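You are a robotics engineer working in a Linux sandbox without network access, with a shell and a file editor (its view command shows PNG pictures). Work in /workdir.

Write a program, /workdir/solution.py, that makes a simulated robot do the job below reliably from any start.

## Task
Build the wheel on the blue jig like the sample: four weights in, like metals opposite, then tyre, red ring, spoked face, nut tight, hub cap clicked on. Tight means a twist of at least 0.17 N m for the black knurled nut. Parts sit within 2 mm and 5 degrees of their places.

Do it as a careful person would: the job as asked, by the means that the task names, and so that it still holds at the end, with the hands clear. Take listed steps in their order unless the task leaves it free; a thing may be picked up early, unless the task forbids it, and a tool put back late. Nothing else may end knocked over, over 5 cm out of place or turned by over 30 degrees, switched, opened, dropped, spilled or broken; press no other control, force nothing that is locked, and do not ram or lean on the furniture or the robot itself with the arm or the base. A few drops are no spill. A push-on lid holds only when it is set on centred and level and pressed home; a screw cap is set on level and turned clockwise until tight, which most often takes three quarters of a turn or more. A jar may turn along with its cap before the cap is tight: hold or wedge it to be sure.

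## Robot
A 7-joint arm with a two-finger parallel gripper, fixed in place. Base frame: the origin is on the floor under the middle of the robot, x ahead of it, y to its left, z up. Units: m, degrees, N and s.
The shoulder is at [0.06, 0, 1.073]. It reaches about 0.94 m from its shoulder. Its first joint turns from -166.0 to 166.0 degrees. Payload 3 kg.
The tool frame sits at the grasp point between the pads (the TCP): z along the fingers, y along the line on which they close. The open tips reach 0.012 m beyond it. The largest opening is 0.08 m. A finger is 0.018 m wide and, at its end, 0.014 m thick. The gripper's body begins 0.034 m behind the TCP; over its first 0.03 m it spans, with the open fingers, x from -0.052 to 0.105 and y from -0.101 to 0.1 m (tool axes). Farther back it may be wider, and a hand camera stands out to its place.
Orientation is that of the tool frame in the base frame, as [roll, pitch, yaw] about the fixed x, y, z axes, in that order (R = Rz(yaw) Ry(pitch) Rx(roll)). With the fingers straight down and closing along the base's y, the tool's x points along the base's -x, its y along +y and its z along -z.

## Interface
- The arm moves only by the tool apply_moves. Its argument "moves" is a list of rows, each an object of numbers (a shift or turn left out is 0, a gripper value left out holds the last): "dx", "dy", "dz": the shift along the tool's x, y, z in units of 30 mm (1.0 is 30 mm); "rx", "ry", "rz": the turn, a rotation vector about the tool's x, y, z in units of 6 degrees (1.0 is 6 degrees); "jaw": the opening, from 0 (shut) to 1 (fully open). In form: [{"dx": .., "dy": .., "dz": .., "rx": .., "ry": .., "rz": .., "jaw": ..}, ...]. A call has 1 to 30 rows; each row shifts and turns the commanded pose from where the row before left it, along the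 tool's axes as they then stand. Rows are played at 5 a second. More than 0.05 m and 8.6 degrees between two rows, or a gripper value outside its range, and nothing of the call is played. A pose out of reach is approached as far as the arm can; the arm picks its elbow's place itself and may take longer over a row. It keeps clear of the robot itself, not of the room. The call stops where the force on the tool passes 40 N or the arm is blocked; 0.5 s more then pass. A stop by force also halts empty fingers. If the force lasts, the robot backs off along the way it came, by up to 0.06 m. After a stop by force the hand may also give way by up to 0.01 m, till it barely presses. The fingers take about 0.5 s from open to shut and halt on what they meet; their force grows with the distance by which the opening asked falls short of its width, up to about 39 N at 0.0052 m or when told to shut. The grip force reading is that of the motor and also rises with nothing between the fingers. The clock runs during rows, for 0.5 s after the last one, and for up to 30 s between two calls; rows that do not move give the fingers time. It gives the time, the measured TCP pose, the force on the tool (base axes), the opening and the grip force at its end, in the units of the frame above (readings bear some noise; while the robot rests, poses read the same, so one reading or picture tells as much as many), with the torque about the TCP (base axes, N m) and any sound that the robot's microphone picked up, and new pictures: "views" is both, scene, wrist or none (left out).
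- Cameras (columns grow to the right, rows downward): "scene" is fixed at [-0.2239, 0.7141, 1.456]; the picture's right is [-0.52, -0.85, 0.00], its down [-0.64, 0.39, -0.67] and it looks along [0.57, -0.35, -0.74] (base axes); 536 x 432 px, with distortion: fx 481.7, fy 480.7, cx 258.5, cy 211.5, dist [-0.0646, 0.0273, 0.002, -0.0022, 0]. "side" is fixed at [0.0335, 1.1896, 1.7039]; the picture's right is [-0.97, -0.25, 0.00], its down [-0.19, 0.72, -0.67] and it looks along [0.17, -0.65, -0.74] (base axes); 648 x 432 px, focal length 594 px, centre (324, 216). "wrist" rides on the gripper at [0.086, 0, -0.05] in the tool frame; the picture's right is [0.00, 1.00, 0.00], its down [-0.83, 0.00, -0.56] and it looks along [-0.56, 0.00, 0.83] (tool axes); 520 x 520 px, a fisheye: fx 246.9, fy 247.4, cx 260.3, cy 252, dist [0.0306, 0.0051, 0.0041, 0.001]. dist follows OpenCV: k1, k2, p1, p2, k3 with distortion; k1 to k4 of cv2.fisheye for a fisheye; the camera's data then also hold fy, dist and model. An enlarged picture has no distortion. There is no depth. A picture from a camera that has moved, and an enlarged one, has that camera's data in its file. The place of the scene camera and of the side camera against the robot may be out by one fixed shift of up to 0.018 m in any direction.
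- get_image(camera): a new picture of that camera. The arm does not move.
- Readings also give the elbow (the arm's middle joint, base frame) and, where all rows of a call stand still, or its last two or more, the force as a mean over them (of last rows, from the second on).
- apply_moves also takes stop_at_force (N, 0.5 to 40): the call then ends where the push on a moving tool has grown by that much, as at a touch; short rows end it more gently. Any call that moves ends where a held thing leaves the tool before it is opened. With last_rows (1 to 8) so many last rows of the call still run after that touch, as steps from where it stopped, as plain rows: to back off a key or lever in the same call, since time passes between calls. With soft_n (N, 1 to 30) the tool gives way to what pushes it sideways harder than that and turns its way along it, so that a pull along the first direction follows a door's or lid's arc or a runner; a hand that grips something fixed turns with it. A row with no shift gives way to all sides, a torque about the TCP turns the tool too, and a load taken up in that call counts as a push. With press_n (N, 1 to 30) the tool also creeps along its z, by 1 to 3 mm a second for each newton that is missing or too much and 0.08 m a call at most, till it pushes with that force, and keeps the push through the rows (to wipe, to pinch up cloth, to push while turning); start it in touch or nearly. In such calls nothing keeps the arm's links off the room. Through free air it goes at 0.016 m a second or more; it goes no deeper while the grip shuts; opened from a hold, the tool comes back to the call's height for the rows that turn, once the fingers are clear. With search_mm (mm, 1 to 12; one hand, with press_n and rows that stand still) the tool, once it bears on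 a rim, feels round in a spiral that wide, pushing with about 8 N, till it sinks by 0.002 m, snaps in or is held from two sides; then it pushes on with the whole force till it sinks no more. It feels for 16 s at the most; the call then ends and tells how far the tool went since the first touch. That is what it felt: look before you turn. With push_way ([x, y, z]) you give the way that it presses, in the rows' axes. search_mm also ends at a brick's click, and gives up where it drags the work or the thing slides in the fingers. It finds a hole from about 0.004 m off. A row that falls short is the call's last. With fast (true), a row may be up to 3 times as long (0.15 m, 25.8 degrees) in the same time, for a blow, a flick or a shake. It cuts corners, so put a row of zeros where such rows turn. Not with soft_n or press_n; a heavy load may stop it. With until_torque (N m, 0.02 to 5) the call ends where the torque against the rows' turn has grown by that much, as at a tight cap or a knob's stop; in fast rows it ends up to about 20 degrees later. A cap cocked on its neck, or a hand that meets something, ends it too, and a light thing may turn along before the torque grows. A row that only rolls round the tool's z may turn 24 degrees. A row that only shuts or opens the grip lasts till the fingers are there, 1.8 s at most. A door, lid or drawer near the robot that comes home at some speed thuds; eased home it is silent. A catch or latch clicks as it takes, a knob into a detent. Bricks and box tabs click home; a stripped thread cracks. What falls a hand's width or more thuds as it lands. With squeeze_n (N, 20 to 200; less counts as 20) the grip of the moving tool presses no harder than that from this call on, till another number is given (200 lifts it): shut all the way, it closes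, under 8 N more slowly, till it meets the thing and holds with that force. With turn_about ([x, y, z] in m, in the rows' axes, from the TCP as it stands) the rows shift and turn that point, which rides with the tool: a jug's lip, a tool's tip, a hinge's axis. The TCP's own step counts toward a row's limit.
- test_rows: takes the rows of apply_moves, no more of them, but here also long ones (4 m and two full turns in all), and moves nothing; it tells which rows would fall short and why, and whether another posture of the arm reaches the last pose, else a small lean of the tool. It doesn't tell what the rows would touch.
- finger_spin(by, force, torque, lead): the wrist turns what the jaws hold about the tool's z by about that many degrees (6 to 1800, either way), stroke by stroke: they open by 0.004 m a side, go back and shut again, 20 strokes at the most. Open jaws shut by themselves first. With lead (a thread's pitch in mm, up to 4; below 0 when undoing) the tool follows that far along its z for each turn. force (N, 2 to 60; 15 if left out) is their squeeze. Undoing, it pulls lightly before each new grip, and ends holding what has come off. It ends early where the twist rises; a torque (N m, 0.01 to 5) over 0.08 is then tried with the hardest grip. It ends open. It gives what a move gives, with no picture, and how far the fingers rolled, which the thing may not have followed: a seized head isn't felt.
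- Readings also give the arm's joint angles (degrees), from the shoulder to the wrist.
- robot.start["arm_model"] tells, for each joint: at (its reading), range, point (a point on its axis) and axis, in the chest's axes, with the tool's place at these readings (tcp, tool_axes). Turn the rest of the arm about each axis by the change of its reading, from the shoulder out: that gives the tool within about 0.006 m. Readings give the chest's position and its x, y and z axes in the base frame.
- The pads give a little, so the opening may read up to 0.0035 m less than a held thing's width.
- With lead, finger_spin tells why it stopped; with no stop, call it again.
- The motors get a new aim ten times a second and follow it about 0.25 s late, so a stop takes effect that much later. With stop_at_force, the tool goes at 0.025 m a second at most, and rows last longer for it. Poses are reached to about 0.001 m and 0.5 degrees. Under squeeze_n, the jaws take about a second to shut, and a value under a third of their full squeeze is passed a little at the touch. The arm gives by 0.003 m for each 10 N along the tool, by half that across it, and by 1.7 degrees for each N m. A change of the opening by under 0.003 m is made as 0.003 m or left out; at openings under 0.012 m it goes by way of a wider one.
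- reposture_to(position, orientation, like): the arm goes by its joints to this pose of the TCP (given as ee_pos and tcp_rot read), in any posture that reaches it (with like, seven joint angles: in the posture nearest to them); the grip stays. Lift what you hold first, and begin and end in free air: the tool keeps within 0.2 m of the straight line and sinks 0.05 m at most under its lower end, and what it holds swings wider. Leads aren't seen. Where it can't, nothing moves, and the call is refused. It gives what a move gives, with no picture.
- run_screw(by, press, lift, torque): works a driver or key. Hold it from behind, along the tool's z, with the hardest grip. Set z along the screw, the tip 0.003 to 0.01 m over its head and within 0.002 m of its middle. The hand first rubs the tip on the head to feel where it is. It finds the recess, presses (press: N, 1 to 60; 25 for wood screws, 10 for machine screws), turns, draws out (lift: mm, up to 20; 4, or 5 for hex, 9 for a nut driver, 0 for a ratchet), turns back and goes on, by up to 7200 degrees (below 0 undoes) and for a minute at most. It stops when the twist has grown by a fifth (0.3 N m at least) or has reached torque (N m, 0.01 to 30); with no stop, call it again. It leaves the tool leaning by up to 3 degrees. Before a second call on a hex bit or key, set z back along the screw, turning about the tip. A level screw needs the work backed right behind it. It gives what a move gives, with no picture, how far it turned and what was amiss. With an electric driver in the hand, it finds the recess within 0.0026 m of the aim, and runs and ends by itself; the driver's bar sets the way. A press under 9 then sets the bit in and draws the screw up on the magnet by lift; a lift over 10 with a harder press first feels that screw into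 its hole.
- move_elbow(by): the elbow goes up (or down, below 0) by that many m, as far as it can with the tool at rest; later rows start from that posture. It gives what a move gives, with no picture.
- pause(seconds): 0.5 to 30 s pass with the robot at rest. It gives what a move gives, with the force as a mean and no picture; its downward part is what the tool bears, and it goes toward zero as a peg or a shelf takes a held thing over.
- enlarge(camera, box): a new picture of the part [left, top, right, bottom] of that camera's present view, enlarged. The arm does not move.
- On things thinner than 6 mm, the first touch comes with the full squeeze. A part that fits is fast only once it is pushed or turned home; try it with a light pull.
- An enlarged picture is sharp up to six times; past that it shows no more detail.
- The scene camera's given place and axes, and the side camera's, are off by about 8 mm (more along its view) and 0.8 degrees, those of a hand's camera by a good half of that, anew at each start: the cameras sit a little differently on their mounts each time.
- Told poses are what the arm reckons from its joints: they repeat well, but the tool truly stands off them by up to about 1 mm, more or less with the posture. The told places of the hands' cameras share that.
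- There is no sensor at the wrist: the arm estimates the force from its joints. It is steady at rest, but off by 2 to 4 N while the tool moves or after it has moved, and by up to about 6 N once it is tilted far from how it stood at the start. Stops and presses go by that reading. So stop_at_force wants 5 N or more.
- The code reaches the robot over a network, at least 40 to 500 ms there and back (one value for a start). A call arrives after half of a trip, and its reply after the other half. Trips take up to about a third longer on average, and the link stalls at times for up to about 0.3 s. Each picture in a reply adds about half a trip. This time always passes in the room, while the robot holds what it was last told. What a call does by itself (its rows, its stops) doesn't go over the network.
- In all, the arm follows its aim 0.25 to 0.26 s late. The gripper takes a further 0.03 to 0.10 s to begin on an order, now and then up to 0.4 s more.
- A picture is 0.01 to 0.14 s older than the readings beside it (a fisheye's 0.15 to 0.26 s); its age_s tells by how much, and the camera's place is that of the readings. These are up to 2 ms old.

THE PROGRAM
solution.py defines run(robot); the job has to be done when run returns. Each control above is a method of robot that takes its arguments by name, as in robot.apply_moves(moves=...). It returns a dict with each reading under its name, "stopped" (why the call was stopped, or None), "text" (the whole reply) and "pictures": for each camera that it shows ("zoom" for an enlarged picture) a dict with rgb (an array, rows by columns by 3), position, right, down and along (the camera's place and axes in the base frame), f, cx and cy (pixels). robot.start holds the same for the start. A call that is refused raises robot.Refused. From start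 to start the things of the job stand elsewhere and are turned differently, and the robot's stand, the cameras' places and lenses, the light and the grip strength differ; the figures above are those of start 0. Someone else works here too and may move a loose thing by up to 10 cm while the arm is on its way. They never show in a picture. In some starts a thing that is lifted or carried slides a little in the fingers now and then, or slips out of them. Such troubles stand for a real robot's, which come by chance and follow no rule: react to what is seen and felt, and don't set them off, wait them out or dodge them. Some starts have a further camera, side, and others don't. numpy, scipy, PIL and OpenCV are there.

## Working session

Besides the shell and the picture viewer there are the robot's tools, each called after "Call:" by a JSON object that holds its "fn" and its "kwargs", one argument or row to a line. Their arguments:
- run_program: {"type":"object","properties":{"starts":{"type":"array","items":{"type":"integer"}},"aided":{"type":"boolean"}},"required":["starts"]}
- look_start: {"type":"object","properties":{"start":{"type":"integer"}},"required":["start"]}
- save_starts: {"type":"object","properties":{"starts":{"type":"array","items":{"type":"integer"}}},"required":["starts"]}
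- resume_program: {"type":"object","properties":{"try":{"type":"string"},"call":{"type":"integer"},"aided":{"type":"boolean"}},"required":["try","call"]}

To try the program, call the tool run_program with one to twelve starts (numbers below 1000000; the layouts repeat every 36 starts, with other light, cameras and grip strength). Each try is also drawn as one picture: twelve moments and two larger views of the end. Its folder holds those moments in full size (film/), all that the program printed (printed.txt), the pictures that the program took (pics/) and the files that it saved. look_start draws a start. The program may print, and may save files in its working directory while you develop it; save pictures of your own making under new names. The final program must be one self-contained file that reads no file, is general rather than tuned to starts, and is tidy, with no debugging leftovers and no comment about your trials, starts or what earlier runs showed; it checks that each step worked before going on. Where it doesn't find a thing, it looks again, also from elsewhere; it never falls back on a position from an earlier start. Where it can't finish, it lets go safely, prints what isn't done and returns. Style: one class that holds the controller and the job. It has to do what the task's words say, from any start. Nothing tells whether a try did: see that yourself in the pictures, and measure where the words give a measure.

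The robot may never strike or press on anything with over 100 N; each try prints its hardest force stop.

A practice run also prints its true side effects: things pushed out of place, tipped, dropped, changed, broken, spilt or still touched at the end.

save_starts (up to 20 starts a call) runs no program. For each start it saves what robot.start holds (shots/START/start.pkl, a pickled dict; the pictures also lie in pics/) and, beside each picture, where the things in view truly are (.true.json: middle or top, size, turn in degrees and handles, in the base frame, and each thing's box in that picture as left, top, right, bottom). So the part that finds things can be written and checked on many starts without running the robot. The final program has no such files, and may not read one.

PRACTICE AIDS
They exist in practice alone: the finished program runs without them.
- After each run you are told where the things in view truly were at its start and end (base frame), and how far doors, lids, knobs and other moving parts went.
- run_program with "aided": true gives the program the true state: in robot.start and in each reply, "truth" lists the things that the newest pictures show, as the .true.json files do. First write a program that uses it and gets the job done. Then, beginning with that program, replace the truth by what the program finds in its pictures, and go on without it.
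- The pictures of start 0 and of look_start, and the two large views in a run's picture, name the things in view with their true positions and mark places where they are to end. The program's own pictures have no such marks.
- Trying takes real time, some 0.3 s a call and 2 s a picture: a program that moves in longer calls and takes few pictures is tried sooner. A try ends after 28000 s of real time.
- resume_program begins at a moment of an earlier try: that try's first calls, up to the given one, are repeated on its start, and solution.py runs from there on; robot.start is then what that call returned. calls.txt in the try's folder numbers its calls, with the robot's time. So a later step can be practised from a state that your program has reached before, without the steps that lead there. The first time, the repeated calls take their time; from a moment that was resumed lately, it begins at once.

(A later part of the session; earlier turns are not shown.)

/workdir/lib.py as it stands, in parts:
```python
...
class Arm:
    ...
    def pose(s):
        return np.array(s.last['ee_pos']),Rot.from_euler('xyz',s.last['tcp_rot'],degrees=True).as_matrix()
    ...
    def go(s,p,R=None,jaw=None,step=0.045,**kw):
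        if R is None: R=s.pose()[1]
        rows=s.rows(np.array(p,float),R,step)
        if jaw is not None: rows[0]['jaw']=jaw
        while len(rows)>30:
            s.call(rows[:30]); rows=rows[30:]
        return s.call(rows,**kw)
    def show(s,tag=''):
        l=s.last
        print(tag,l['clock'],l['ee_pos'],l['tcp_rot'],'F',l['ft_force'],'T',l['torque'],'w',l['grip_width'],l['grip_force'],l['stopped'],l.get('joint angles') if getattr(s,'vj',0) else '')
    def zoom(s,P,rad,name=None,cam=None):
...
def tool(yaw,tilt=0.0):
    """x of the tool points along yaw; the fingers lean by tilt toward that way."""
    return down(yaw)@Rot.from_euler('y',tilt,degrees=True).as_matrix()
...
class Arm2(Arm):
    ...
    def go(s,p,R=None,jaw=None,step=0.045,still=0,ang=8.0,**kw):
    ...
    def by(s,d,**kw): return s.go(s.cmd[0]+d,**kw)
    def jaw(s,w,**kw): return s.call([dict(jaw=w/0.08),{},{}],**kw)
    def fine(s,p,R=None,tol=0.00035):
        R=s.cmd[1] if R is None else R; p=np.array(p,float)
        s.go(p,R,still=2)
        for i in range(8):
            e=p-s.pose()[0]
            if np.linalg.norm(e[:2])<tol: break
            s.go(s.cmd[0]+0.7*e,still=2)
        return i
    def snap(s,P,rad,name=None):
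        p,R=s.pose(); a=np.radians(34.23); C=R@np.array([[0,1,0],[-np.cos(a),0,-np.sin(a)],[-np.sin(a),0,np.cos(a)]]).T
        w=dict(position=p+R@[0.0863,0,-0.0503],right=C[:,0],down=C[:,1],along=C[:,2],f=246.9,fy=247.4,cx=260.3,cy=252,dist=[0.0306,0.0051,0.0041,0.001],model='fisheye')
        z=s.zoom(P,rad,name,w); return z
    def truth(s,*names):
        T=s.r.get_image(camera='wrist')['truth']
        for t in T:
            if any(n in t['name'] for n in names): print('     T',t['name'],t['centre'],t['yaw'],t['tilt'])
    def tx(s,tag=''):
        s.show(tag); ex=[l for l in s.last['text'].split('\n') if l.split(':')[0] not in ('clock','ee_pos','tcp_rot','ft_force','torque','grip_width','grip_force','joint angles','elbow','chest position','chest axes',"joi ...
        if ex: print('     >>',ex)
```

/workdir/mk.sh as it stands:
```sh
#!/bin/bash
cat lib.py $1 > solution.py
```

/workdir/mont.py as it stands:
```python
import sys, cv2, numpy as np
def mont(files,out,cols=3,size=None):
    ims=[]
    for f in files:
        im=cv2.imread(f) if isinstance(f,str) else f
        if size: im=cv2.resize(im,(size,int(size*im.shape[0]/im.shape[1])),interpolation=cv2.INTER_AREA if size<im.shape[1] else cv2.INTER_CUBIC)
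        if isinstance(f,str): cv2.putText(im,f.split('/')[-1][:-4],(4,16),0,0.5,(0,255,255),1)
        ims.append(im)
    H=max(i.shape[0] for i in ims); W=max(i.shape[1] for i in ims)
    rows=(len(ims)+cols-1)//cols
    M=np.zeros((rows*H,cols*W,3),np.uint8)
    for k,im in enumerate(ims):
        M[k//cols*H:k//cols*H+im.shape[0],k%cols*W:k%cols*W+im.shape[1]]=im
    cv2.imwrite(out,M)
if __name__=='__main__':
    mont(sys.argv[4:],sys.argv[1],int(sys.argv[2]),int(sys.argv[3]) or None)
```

View /workdir/tmp/a.png

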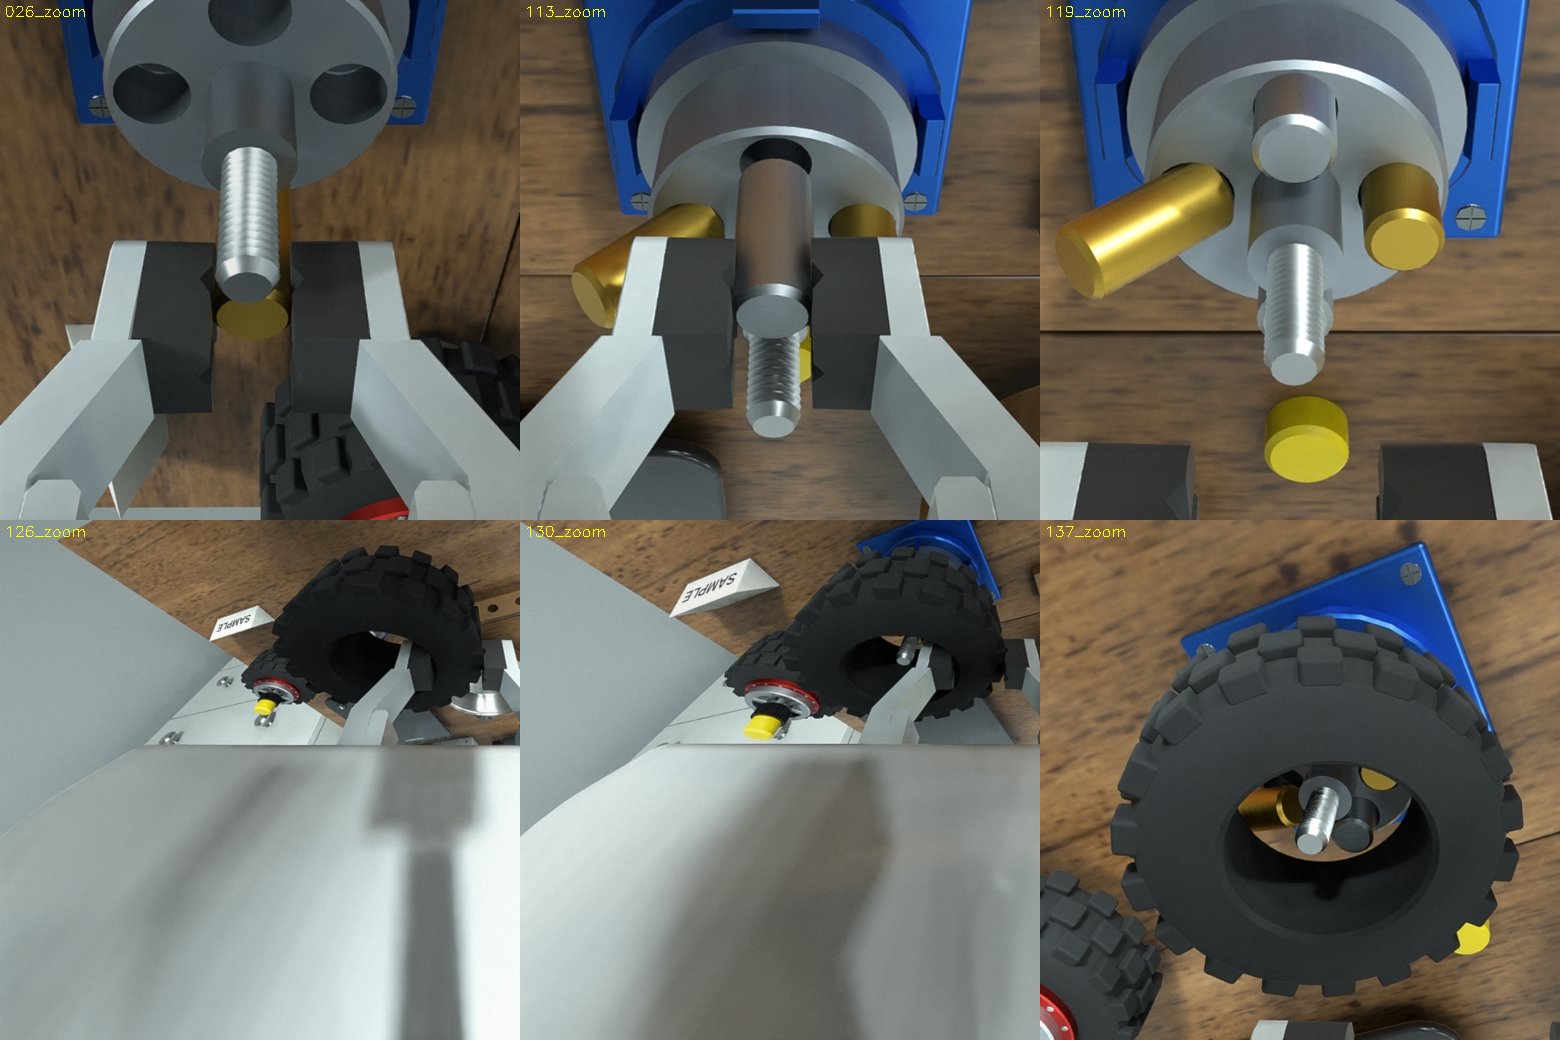

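```bash
cd /workdir; grep -n " 33.2 s" runs/006_start4/calls.txt; sed -i "s/        if ex: print('     >>',ex)/        ex=[e[:230] for e in ex if not e.startswith(('mean force','stopped in row'))]\n        if ex: print('     >>',ex)/; s/l\['stopped'\],l.get/(l['stopped'] or '')[:60],l.get/" lib.py
cat > e5.py <<'EOF'
Z=np.array([0,0,1.0])
def run(robot):
    a=Arm2(robot)
    th=dict(knobbly=[0.282,0.552,0],red=[0.111,0.495,0],spoked=[0.163,0.608,0],black=[0.392,0.463,0],yellow=[0.393,0.724,0]); th={k:np.array(v) for k,v in th.items()}
    W=np.array([[0.074,0.677,0],[0.09,0.636,0],[0.162,0.665,0]])
    off=np.array([-0.0005,0.0005,0])
    B=np.array([0.395,0.62,0.794])+off
    a.go(a.cmd[0],still=2,press_n=8,search_mm=3); a.tx('search')
    a.jaw(0.018); a.by(0.06*Z,still=1); a.truth('wheel weight')
    for k,(w,d,yaw) in enumerate(zip(W,[(-1,0,0),(0,1,0),(0,-1,0)],[180,-90,-90])):
        R=tool(-90 if k!=1 else 180)
        w=w+off
        a.go([w[0],w[1],0.87],R,jaw=0.028); a.fine([w[0],w[1],0.778])
        a.jaw(0,squeeze_n=20)
        a.go([w[0],w[1],0.87]); P=B+0.016*np.array(d)
        a.go([P[0],P[1],0.87],tool(yaw)); n=a.fine([P[0],P[1],0.827])
        r=a.by(-0.013*Z,stop_at_force=6,step=0.002); a.tx('in')
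        if r['stopped']: a.go(a.cmd[0],still=2,press_n=8,search_mm=3); a.tx('search')
        a.jaw(0.018); a.by(0.06*Z,still=1)
    a.truth('wheel weight')
    t=th['knobbly']+off; R=tool(-110); g=R[:,1]*0.0355
    a.go([*(t+g)[:2],0.88],R,jaw=0.045); a.fine([*(t+g)[:2],0.786]); a.jaw(0,squeeze_n=200); a.tx('tyre grip')
    a.go([*(t+g)[:2],0.90],step=0.02,still=2)
    a.go([*(B+g)[:2],0.90]); a.fine([*(B+g)[:2],0.85]); a.tx('above'); a.truth('tyre')
    a.by(-0.028*Z,stop_at_force=8,step=0.002); a.tx('in'); a.truth('tyre')
    a.jaw(0.030); a.tx('open'); a.by(0.07*Z,still=1); a.truth('tyre'); a.snap(B+0.01*Z,0.06)
    for n,w,zg,za,dz in [('red',0.075,0.7635,0.85,0.035),('spoked',0.066,0.7635,0.85,0.035),('black',0.04,0.7635,0.85,0.02)]:
        t=th[n]+off
        a.go([*t[:2],0.88],R,jaw=w); a.fine([*t[:2],zg]); a.jaw(0,squeeze_n=200 if n=='black' else 20); a.tx(n+' grip')
        a.go([*t[:2],0.88],step=0.02,still=2); a.truth(n); a.snap(a.cmd[0]-0.008*Z,0.04)
        a.go([*B[:2],0.88]); a.fine([*B[:2],za]); a.tx('above')
        r=a.by(-dz*Z,stop_at_force=6,step=0.002); a.tx('in'); a.truth(n)
        if n=='black': break
        if n=='spoked' and a.pose()[0][2]>0.84: a.go(a.cmd[0],still=2,press_n=8,search_mm=3); a.tx('search')
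        a.jaw(w-0.008); a.by(0.05*Z,still=1); a.truth(n,'tyre'); a.snap(B+0.02*Z,0.04)
    a.snap(a.cmd[0]-0.008*Z,0.03)
EOF
./mk.sh e5.py
```

```text
22:22 33.2 s apply_moves
```

Call:
{"fn": "resume_program", "kwargs": {
  "try": "runs/006_start4",
  "call": 22,
  "aided": true
}}

```text
start 4: the program ran to its end; ended at 237 s after 137 calls; force stops 0; side effects: rim nut is still touched; picture: runs/007_start4/film.png
truly, at the start (base frame, m): brass wheel weight middle [0.075, 0.557, 0.763], turned 88.0 degrees; brass wheel weight middle [0.074, 0.677, 0.763], turned 148.0 degrees; steel wheel weight middle [0.09, 0.636, 0.763], turned -91.0 degrees; steel wheel weight middle [0.162, 0.665, 0.763], turned -160.0 degrees; knobbly crawler tyre middle [0.282, 0.552, 0.768], turned -35.0 degrees; red bead ring middle [0.111, 0.495, 0.754], turned -74.0 degrees; spoked wheel face middle [0.163, 0.608, 0.754], turned 0.0 degrees; black knurled nut middle [0.392, 0.463, 0.757], turned -76.0 degrees; yellow hub cap middle [0.393, 0.724, 0.755], turned -176.0 degrees; fresh cell middle [0.041, 0.75, 0.759], turned 0.0 degrees; fresh cell middle [0.06, 0.75, 0.759], turned 0.0 degrees; fresh cell middle [0.079, 0.75, 0.759], turned 0.0 degrees; cell tray middle [0.07, 0.75, 0.759], turned 0.0 degrees; fresh cell middle [0.098, 0.75, 0.759], turned 0.0 degrees
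truly, at the end (base frame, m): brass wheel weight middle [0.411, 0.621, 0.794], turned 1.0 degrees; brass wheel weight middle [0.379, 0.62, 0.794], turned 58.0 degrees; steel wheel weight middle [0.394, 0.636, 0.794], turned -2.0 degrees; steel wheel weight middle [0.396, 0.604, 0.794], turned -161.0 degrees; knobbly crawler tyre middle [0.395, 0.62, 0.794], turned -34.0 degrees; red bead ring middle [0.393, 0.616, 0.814], turned -75.0 degrees; spoked wheel face middle [0.396, 0.62, 0.821], turned 1.0 degrees; black knurled nut middle [0.395, 0.62, 0.835], turned -75.0 degrees; yellow hub cap middle [0.393, 0.724, 0.755], turned -176.0 degrees; grey rim barrel middle [0.395, 0.62, 0.799], turned 3.0 degrees; wooden weight block middle [0.257, 0.658, 0.756], turned 0.0 degrees; finished sample wheel middle [0.56, 0.67, 0.788], turned 0.0 degrees; sample sign middle [0.56, 0.575, 0.763], turned 0.0 degrees; steel parts dish middle [0.28, 0.785, 0.771], turned 0.0 degrees; parts scale middle [0.5, 0.87, 0.759], turned 0.0 degrees; greasy drive gear middle [0.33, 0.935, 0.754], turned 0.0 degrees
truly, parts that move: parts scale tare button slides from 0 (shut) to 2 (open) mm: -0 at the start, -0 to -0 on the way, -0 at the end
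.0 0
     T steel wheel weight [0.396, 0.604, 0.794] -161.0 0
tyre grip 129.9 [0.248, 0.5645, 0.786] [-180.0, -0.2, -109.8] F [0.6, -2.6, 1.4] T [0.36, 0.17, -0.03] w 0.0239 33.1  
above 135.0 [0.3613, 0.6327, 0.8501] [-179.9, -0.2, -109.8] F [0.4, 0.7, -1.4] T [-0.06, 0.11, 0.03] w 0.0239 33.3  
     T knobbly crawler tyre [0.395, 0.621, 0.832] -33.0 0
in 138.7 [0.3621, 0.6327, 0.8298] [-179.9, -0.2, -109.8] F [1.8, -2.1, 0.1] T [0.22, 0.38, -0.03] w 0.0239 33.4 stopped in row 14: the force on the tool changed by as much  
     T knobbly crawler tyre [0.396, 0.621, 0.812] -33.0 0
open 140.5 [0.3621, 0.6327, 0.8298] [-179.9, -0.2, -109.8] F [1.5, -2.2, -0.1] T [0.28, 0.19, 0.0] w 0.03 0.1  
     T knobbly crawler tyre [0.396, 0.621, 0.802] -34.0 8
red grip 158.3 [0.1105, 0.496, 0.764] [-179.9, 0.1, -110.0] F [2.1, 0.5, 0.4] T [0.04, 0.3, -0.13] w 0.0563 19.6  
     T red bead ring [0.11, 0.495, 0.869] -74.0 0
above 168.6 [0.3944, 0.6202, 0.8505] [-179.9, 0.1, -110.0] F [2.1, -1.8, 2.5] T [0.31, 0.26, -0.02] w 0.0563 19.7  
in 171.9 [0.3938, 0.6208, 0.8321] [-180.0, 0.1, -110.0] F [1.3, -2.8, 2.3] T [0.3, 0.29, 0.03] w 0.0564 19.6 stopped in row 13: the force on the tool changed by as much  
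     T red bead ring [0.394, 0.62, 0.822] -74.0 12
     T knobbly crawler tyre [0.396, 0.621, 0.801] -33.0 7
     T red bead ring [0.394, 0.62, 0.822] -74.0 14
spoked grip 190.0 [0.1623, 0.6087, 0.7638] [-179.9, 0.1, -110.0] F [1.8, 0.0, -0.2] T [0.0, 0.26, 0.1] w 0.0493 18.4  
     T spoked wheel face [0.163, 0.608, 0.871] 0.0 0
above 196.1 [0.3948, 0.6204, 0.8505] [-180.0, 0.1, -110.0] F [0.4, -1.2, -0.1] T [0.11, 0.0, 0.1] w 0.0493 17.1  
in 199.4 [0.3949, 0.621, 0.8303] [-180.0, 0.1, -110.0] F [1.0, -1.6, 2.2] T [0.08, 0.27, 0.03] w 0.0493 17.6 stopped in row 13: the force on the tool changed by as much  
     T spoked wheel face [0.395, 0.62, 0.821] 0.0 0
     T knobbly crawler tyre [0.395, 0.62, 0.794] -34.0 0
     T spoked wheel face [0.395, 0.62, 0.821] 1.0 2
black grip 218.0 [0.3908, 0.4637, 0.7629] [-179.8, 0.1, -110.1] F [2.5, -1.4, 3.5] T [0.2, 0.3, -0.08] w 0.0239 32.9  
     T black knurled nut [0.392, 0.463, 0.874] -76.0 0
above 233.9 [0.3944, 0.6206, 0.85] [180.0, 0.0, -110.1] F [3.6, -2.0, 0.2] T [0.19, 0.33, 0.04] w 0.0239 33.1  
in 236.2 [0.3943, 0.6201, 0.8407] [180.0, 0.0, -110.1] F [0.6, -2.5, 1.3] T [0.17, 0.15, -0.06] w 0.0239 33.3 stopped in row 8: the force on the tool changed by as much a 
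     T black knurled nut [0.395, 0.62, 0.835] -75.0 0
```

```bash
cd /workdir; R=$(ls -d runs/*|tail -1); echo $R; cut -c1-250 $R/printed.txt | head -34; python3 mont.py tmp/a.png 4 420 $R/pics/*zoom.png; tail -2 $R/calls.txt
```

```text
runs/007_start4
search 37.5 [0.4106, 0.6197, 0.8083] [179.9, 0.2, -179.7] F [3.1, -2.3, 0.5] T [0.24, 0.37, 0.08] w 0.0111 18.5 stopped in row 3: it sank and bears again, or is held from t 
     >> ['the tool went since the first touch: [0.0002, -0.0021, -0.0143]']
     T brass wheel weight [0.41, 0.619, 0.794] -2.0 0
     T brass wheel weight [0.074, 0.677, 0.763] 148.0 0
     T steel wheel weight [0.09, 0.636, 0.763] -91.0 0
     T steel wheel weight [0.162, 0.665, 0.763] -160.0 0
in 56.0 [0.3783, 0.6207, 0.8227] [179.7, 0.2, -179.9] F [1.3, 0.9, 2.1] T [-0.03, 0.15, 0.0] w 0.0111 19.6 stopped in row 4: the force on the tool changed by as much a 
search 61.5 [0.3807, 0.6192, 0.8078] [179.6, -0.4, -179.9] F [1.2, -0.6, 0.8] T [0.06, 0.15, 0.01] w 0.0111 19.7 stopped in row 3: it sank and bears again, or is held from t 
     >> ['the tool went since the first touch: [0.0018, -0.0018, -0.0146]']
in 77.3 [0.3949, 0.6368, 0.8215] [-179.9, 0.2, -90.0] F [0.2, -1.6, 2.4] T [0.13, 0.06, -0.02] w 0.0111 19.4 stopped in row 5: the force on the tool changed by as much a 
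search 84.1 [0.3928, 0.6359, 0.8067] [-179.5, 0.2, -90.0] F [3.5, -1.3, 2.9] T [0.19, 0.45, 0.03] w 0.0111 19.5 stopped in row 3: it sank and bears again, or is held from t 
     >> ['the tool went since the first touch: [-0.0023, -0.0016, -0.0148]']
in 112.1 [0.395, 0.6043, 0.8134] [-179.8, 0.1, -90.1] F [1.9, -1.2, 1.0] T [0.14, 0.38, 0.01] w 0.0111 19.0  
     T brass wheel weight [0.411, 0.621, 0.794] 1.0 0
     T brass wheel weight [0.379, 0.619, 0.794] 59.0 0
     T steel wheel weight [0.394, 0.636, 0.794] -1.0 0
     T steel wheel weight [0.396, 0.604, 0.794] -161.0 0
tyre grip 129.9 [0.248, 0.5645, 0.786] [-180.0, -0.2, -109.8] F [0.6, -2.6, 1.4] T [0.36, 0.17, -0.03] w 0.0239 33.1  
above 135.0 [0.3613, 0.6327, 0.8501] [-179.9, -0.2, -109.8] F [0.4, 0.7, -1.4] T [-0.06, 0.11, 0.03] w 0.0239 33.3  
     T knobbly crawler tyre [0.395, 0.621, 0.832] -33.0 0
in 138.7 [0.3621, 0.6327, 0.8298] [-179.9, -0.2, -109.8] F [1.8, -2.1, 0.1] T [0.22, 0.38, -0.03] w 0.0239 33.4 stopped in row 14: the force on the tool changed by as much  
     T knobbly crawler tyre [0.396, 0.621, 0.812] -33.0 0
open 140.5 [0.3621, 0.6327, 0.8298] [-179.9, -0.2, -109.8] F [1.5, -2.2, -0.1] T [0.28, 0.19, 0.0] w 0.03 0.1  
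     T knobbly crawler tyre [0.396, 0.621, 0.802] -34.0 8
red grip 158.3 [0.1105, 0.496, 0.764] [-179.9, 0.1, -110.0] F [2.1, 0.5, 0.4] T [0.04, 0.3, -0.13] w 0.0563 19.6  
     T red bead ring [0.11, 0.495, 0.869] -74.0 0
above 168.6 [0.3944, 0.6202, 0.8505] [-179.9, 0.1, -110.0] F [2.1, -1.8, 2.5] T [0.31, 0.26, -0.02] w 0.0563 19.7  
in 171.9 [0.3938, 0.6208, 0.8321] [-180.0, 0.1, -110.0] F [1.3, -2.8, 2.3] T [0.3, 0.29, 0.03] w 0.0564 19.6 stopped in row 13: the force on the tool changed by as much  
     T red bead ring [0.394, 0.62, 0.822] -74.0 12
     T knobbly crawler tyre [0.396, 0.621, 0.801] -33.0 7
     T red bead ring [0.394, 0.62, 0.822] -74.0 14
spoked grip 190.0 [0.1623, 0.6087, 0.7638] [-179.9, 0.1, -110.0] F [1.8, 0.0, -0.2] T [0.0, 0.26, 0.1] w 0.0493 18.4  
     T spoked wheel face [0.163, 0.608, 0.871] 0.0 0
above 196.1 [0.3948, 0.6204, 0.8505] [-180.0, 0.1, -110.0] F [0.4, -1.2, -0.1] T [0.11, 0.0, 0.1] w 0.0493 17.1  
158 236.3 s get_image
159 236.6 s enlarge
```

View /workdir/tmp/a.png

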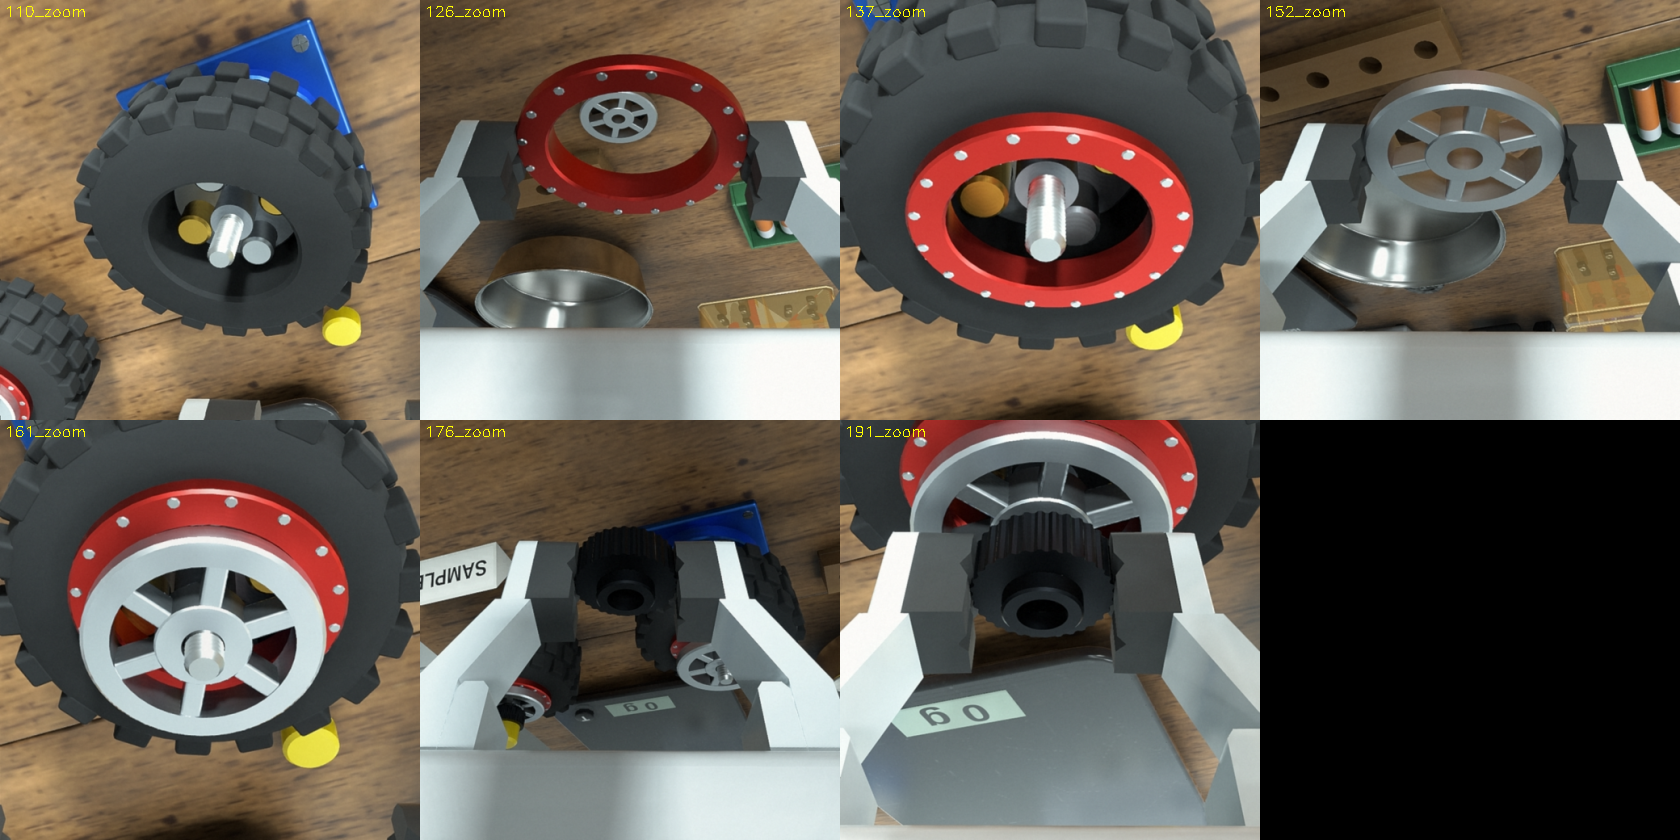

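```bash
cd /workdir; cat > e6.py <<'EOF'
Z=np.array([0,0,1.0])
def run(robot):
    a=Arm2(robot)
    for i in range(8):
        a.last=robot.finger_spin(by=360,force=15,torque=0.25,lead=1.25); a.tx('spin'); a.truth('nut','barrel','spoked','red')
        if a.last['stopped'] and i>0: break
    a.cmd=a.pose()
    a.by(0.05*Z,still=1); a.snap(np.array([0.395,0.62,0.82]),0.04)
    t=np.array([0.3925,0.7245,0]); R=tool(-110); B=np.array([0.3945,0.6203,0])
    a.go([*t[:2],0.88],R,jaw=0.035); a.go([*t[:2],0.7645],still=1); a.jaw(0,squeeze_n=20); a.tx('cap grip')
    a.go([*t[:2],0.88],step=0.02,still=2); a.truth('cap'); a.snap(a.cmd[0]-0.008*Z,0.03)
    a.go([*B[:2],0.88]); a.go([*B[:2],0.858],still=1); a.tx('above')
    r=a.by(-0.02*Z,stop_at_force=6,step=0.002); a.tx('in'); a.truth('cap')
    for i in range(5):
        a.by(-0.001*Z,still=2); a.tx('push'); a.truth('cap')
    a.jaw(0.03); a.by(0.03*Z,still=1); a.truth('cap'); a.jaw(0)
    r=a.by(-0.03*Z,stop_at_force=25,step=0.003); a.tx('press'); a.truth('cap')
    a.by(0.05*Z,still=1); a.snap(np.array([0.395,0.62,0.82]),0.04)
EOF
./mk.sh e6.py
```

```text
(no output)
```

Call:
{"fn": "resume_program", "kwargs": {
  "try": "runs/007_start4",
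  "call": 157,
  "aided": true
}}

```text
start 4: the program ran to its end; ended at 421 s after 40 calls; force stops 0; side effects: none; picture: runs/008_start4/film.png
truly, at the start (base frame, m): brass wheel weight middle [0.075, 0.557, 0.763], turned 88.0 degrees; brass wheel weight middle [0.074, 0.677, 0.763], turned 148.0 degrees; steel wheel weight middle [0.09, 0.636, 0.763], turned -91.0 degrees; steel wheel weight middle [0.162, 0.665, 0.763], turned -160.0 degrees; knobbly crawler tyre middle [0.282, 0.552, 0.768], turned -35.0 degrees; red bead ring middle [0.111, 0.495, 0.754], turned -74.0 degrees; spoked wheel face middle [0.163, 0.608, 0.754], turned 0.0 degrees; black knurled nut middle [0.392, 0.463, 0.757], turned -76.0 degrees; yellow hub cap middle [0.393, 0.724, 0.755], turned -176.0 degrees; fresh cell middle [0.041, 0.75, 0.759], turned 0.0 degrees; fresh cell middle [0.06, 0.75, 0.759], turned 0.0 degrees; fresh cell middle [0.079, 0.75, 0.759], turned 0.0 degrees; cell tray middle [0.07, 0.75, 0.759], turned 0.0 degrees; fresh cell middle [0.098, 0.75, 0.759], turned 0.0 degrees
truly, at the end (base frame, m): brass wheel weight middle [0.411, 0.619, 0.794], turned -7.0 degrees; brass wheel weight middle [0.379, 0.621, 0.794], turned 50.0 degrees; steel wheel weight middle [0.395, 0.636, 0.794], turned -10.0 degrees; steel wheel weight middle [0.394, 0.604, 0.794], turned -170.0 degrees; knobbly crawler tyre middle [0.395, 0.62, 0.794], turned -39.0 degrees; red bead ring middle [0.39, 0.617, 0.814], turned -99.0 degrees; spoked wheel face middle [0.395, 0.62, 0.82], turned -46.0 degrees; black knurled nut middle [0.395, 0.62, 0.831], turned 143.0 degrees; yellow hub cap middle [0.395, 0.62, 0.84], turned -175.0 degrees; grey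 rim barrel middle [0.395, 0.62, 0.799], turned -2.0 degrees; wooden weight block middle [0.257, 0.658, 0.756], turned 0.0 degrees; finished sample wheel middle [0.56, 0.67, 0.788], turned 0.0 degrees; sample sign middle [0.56, 0.575, 0.763], turned 0.0 degrees; steel parts dish middle [0.28, 0.785, 0.771], turned 0.0 degrees; parts scale tare button middle [0.555, 0.784, 0.769], slid to -0.0 (shut 0.0, open 0.002); parts scale middle [0.5, 0.87, 0.759], turned 0.0 degrees
truly, parts that move: parts scale tare button slides from 0 (shut) to 2 (open) mm: -0 at the start, -0 to -0 on the way, -0 at the end
831] -62.0 0
     T grey rim barrel [0.395, 0.62, 0.799] -5.0 0
spin 353.1 [0.3942, 0.6202, 0.8389] [-179.2, 0.6, -110.3] F [1.6, 0.4, 0.7] T [0.01, 0.23, 0.05] w 0.0372 0.1  
     >> ['fingers rolled: 360.0', 'strokes: 4']
     T red bead ring [0.391, 0.617, 0.814] -97.0 8
     T spoked wheel face [0.395, 0.62, 0.82] -46.0 0
     T black knurled nut [0.395, 0.62, 0.831] 163.0 0
     T grey rim barrel [0.395, 0.62, 0.799] -5.0 0
spin 388.6 [0.3944, 0.6203, 0.838] [-178.9, 0.3, -86.5] F [1.0, -0.6, -0.9] T [0.01, 0.13, 0.03] w 0.0386 0.1 the twist at the wrist rose to the torque asked for 
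     >> ['fingers rolled: 211.0', 'strokes: 5', 'stopped: the twist at the wrist rose to the torque asked for']
     T red bead ring [0.391, 0.617, 0.814] -99.0 8
     T spoked wheel face [0.395, 0.619, 0.82] -49.0 0
     T black knurled nut [0.395, 0.62, 0.831] 142.0 0
     T grey rim barrel [0.395, 0.62, 0.799] -2.0 0
cap grip 395.3 [0.3906, 0.7227, 0.7685] [-180.0, -0.8, -109.8] F [1.8, 1.3, 8.0] T [-0.53, 0.46, -0.04] w 0.0186 18.0  
     T yellow hub cap [0.395, 0.726, 0.863] -176.0 1
above 400.6 [0.3943, 0.6208, 0.8576] [179.8, 0.1, -109.9] F [2.3, -1.9, 0.0] T [0.21, 0.27, 0.0] w 0.0186 18.5  
in 402.3 [0.3938, 0.6205, 0.8548] [179.8, 0.1, -109.9] F [1.3, -2.4, 0.5] T [0.09, 0.36, 0.11] w 0.0186 18.3 stopped in row 5: the force on the tool changed by as much a 
     T yellow hub cap [0.395, 0.622, 0.842] -176.0 6
push 403.8 [0.3939, 0.6203, 0.8546] [179.8, 0.1, -109.9] F [0.6, -2.3, 2.4] T [0.1, 0.27, 0.06] w 0.0186 18.2  
     T yellow hub cap [0.395, 0.622, 0.842] -176.0 6
push 405.4 [0.3943, 0.6205, 0.8547] [179.8, 0.1, -109.9] F [-0.6, -3.9, 3.0] T [0.19, 0.18, 0.07] w 0.0186 18.0  
     T yellow hub cap [0.396, 0.622, 0.842] -176.0 6
push 407.0 [0.3942, 0.6204, 0.8546] [179.8, 0.2, -109.9] F [-0.5, -3.9, 3.7] T [0.19, 0.16, 0.06] w 0.0186 18.3  
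     T yellow hub cap [0.396, 0.622, 0.842] -176.0 5
push 408.6 [0.3942, 0.6202, 0.8543] [179.8, 0.2, -109.9] F [-0.6, -4.4, 5.3] T [0.19, 0.16, 0.06] w 0.0186 17.8  
     T yellow hub cap [0.396, 0.622, 0.841] -176.0 4
push 410.1 [0.3942, 0.6201, 0.8541] [179.8, 0.2, -109.9] F [-1.1, -5.2, 7.3] T [0.17, 0.18, 0.06] w 0.0186 18.2  
     T yellow hub cap [0.396, 0.622, 0.841] -176.0 4
     T yellow hub cap [0.395, 0.62, 0.841] -175.0 0
press 418.7 [0.3949, 0.621, 0.8565] [179.9, 0.2, -109.9] F [-0.3, -4.6, 11.5] T [0.14, 0.09, 0.08] w 0.0 11.6  
     >> ['heard: snap']
     T yellow hub cap [0.395, 0.62, 0.84] -175.0 0
```

```bash
cd /workdir; R=$(ls -d runs/*|tail -1); echo $R; cut -c1-330 $R/printed.txt | head -40; python3 mont.py tmp/a.png 4 420 $R/pics/*zoom.png; tail -2 $R/calls.txt
```

```text
runs/008_start4
spin 263.3 [0.3943, 0.6206, 0.8401] [-179.5, 0.1, -110.5] F [0.8, -0.5, -1.1] T [0.19, 0.1, 0.08] w 0.0382 0.2  
     >> ['fingers rolled: 360.0', 'strokes: 4']
     T red bead ring [0.392, 0.616, 0.814] -82.0 7
     T spoked wheel face [0.395, 0.62, 0.821] -6.0 2
     T black knurled nut [0.395, 0.62, 0.834] -75.0 0
     T grey rim barrel [0.395, 0.62, 0.799] -4.0 0
spin 291.7 [0.3942, 0.6202, 0.8396] [-179.7, 0.5, -110.8] F [0.7, -0.1, 0.8] T [0.0, 0.12, 0.05] w 0.0381 0.1  
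     >> ['fingers rolled: 360.0', 'strokes: 4']
     T red bead ring [0.392, 0.616, 0.814] -82.0 7
     T spoked wheel face [0.396, 0.62, 0.821] -6.0 2
     T black knurled nut [0.395, 0.62, 0.833] -74.0 0
     T grey rim barrel [0.395, 0.62, 0.799] -4.0 0
spin 319.8 [0.3944, 0.6206, 0.8391] [-179.2, 0.4, -110.4] F [0.2, -1.8, 1.4] T [0.14, 0.05, -0.04] w 0.0378 0.1  
     >> ['fingers rolled: 360.0', 'strokes: 4']
     T red bead ring [0.392, 0.616, 0.814] -83.0 8
     T spoked wheel face [0.395, 0.619, 0.82] -16.0 0
     T black knurled nut [0.395, 0.62, 0.831] -62.0 0
     T grey rim barrel [0.395, 0.62, 0.799] -5.0 0
spin 353.1 [0.3942, 0.6202, 0.8389] [-179.2, 0.6, -110.3] F [1.6, 0.4, 0.7] T [0.01, 0.23, 0.05] w 0.0372 0.1  
     >> ['fingers rolled: 360.0', 'strokes: 4']
     T red bead ring [0.391, 0.617, 0.814] -97.0 8
     T spoked wheel face [0.395, 0.62, 0.82] -46.0 0
     T black knurled nut [0.395, 0.62, 0.831] 163.0 0
     T grey rim barrel [0.395, 0.62, 0.799] -5.0 0
spin 388.6 [0.3944, 0.6203, 0.838] [-178.9, 0.3, -86.5] F [1.0, -0.6, -0.9] T [0.01, 0.13, 0.03] w 0.0386 0.1 the twist at the wrist rose to the torque asked for 
     >> ['fingers rolled: 211.0', 'strokes: 5', 'stopped: the twist at the wrist rose to the torque asked for']
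     T red bead ring [0.391, 0.617, 0.814] -99.0 8
     T spoked wheel face [0.395, 0.619, 0.82] -49.0 0
     T black knurled nut [0.395, 0.62, 0.831] 142.0 0
     T grey rim barrel [0.395, 0.62, 0.799] -2.0 0
cap grip 395.3 [0.3906, 0.7227, 0.7685] [-180.0, -0.8, -109.8] F [1.8, 1.3, 8.0] T [-0.53, 0.46, -0.04] w 0.0186 18.0  
     T yellow hub cap [0.395, 0.726, 0.863] -176.0 1
above 400.6 [0.3943, 0.6208, 0.8576] [179.8, 0.1, -109.9] F [2.3, -1.9, 0.0] T [0.21, 0.27, 0.0] w 0.0186 18.5  
in 402.3 [0.3938, 0.6205, 0.8548] [179.8, 0.1, -109.9] F [1.3, -2.4, 0.5] T [0.09, 0.36, 0.11] w 0.0186 18.3 stopped in row 5: the force on the tool changed by as much a 
     T yellow hub cap [0.395, 0.622, 0.842] -176.0 6
push 403.8 [0.3939, 0.6203, 0.8546] [179.8, 0.1, -109.9] F [0.6, -2.3, 2.4] T [0.1, 0.27, 0.06] w 0.0186 18.2  
     T yellow hub cap [0.395, 0.622, 0.842] -176.0 6
push 405.4 [0.3943, 0.6205, 0.8547] [179.8, 0.1, -109.9] F [-0.6, -3.9, 3.0] T [0.19, 0.18, 0.07] w 0.0186 18.0  
     T yellow hub cap [0.396, 0.622, 0.842] -176.0 6
push 407.0 [0.3942, 0.6204, 0.8546] [179.8, 0.2, -109.9] F [-0.5, -3.9, 3.7] T [0.19, 0.16, 0.06] w 0.0186 18.3  
196 420.2 s apply_moves
197 420.4 s enlarge
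```

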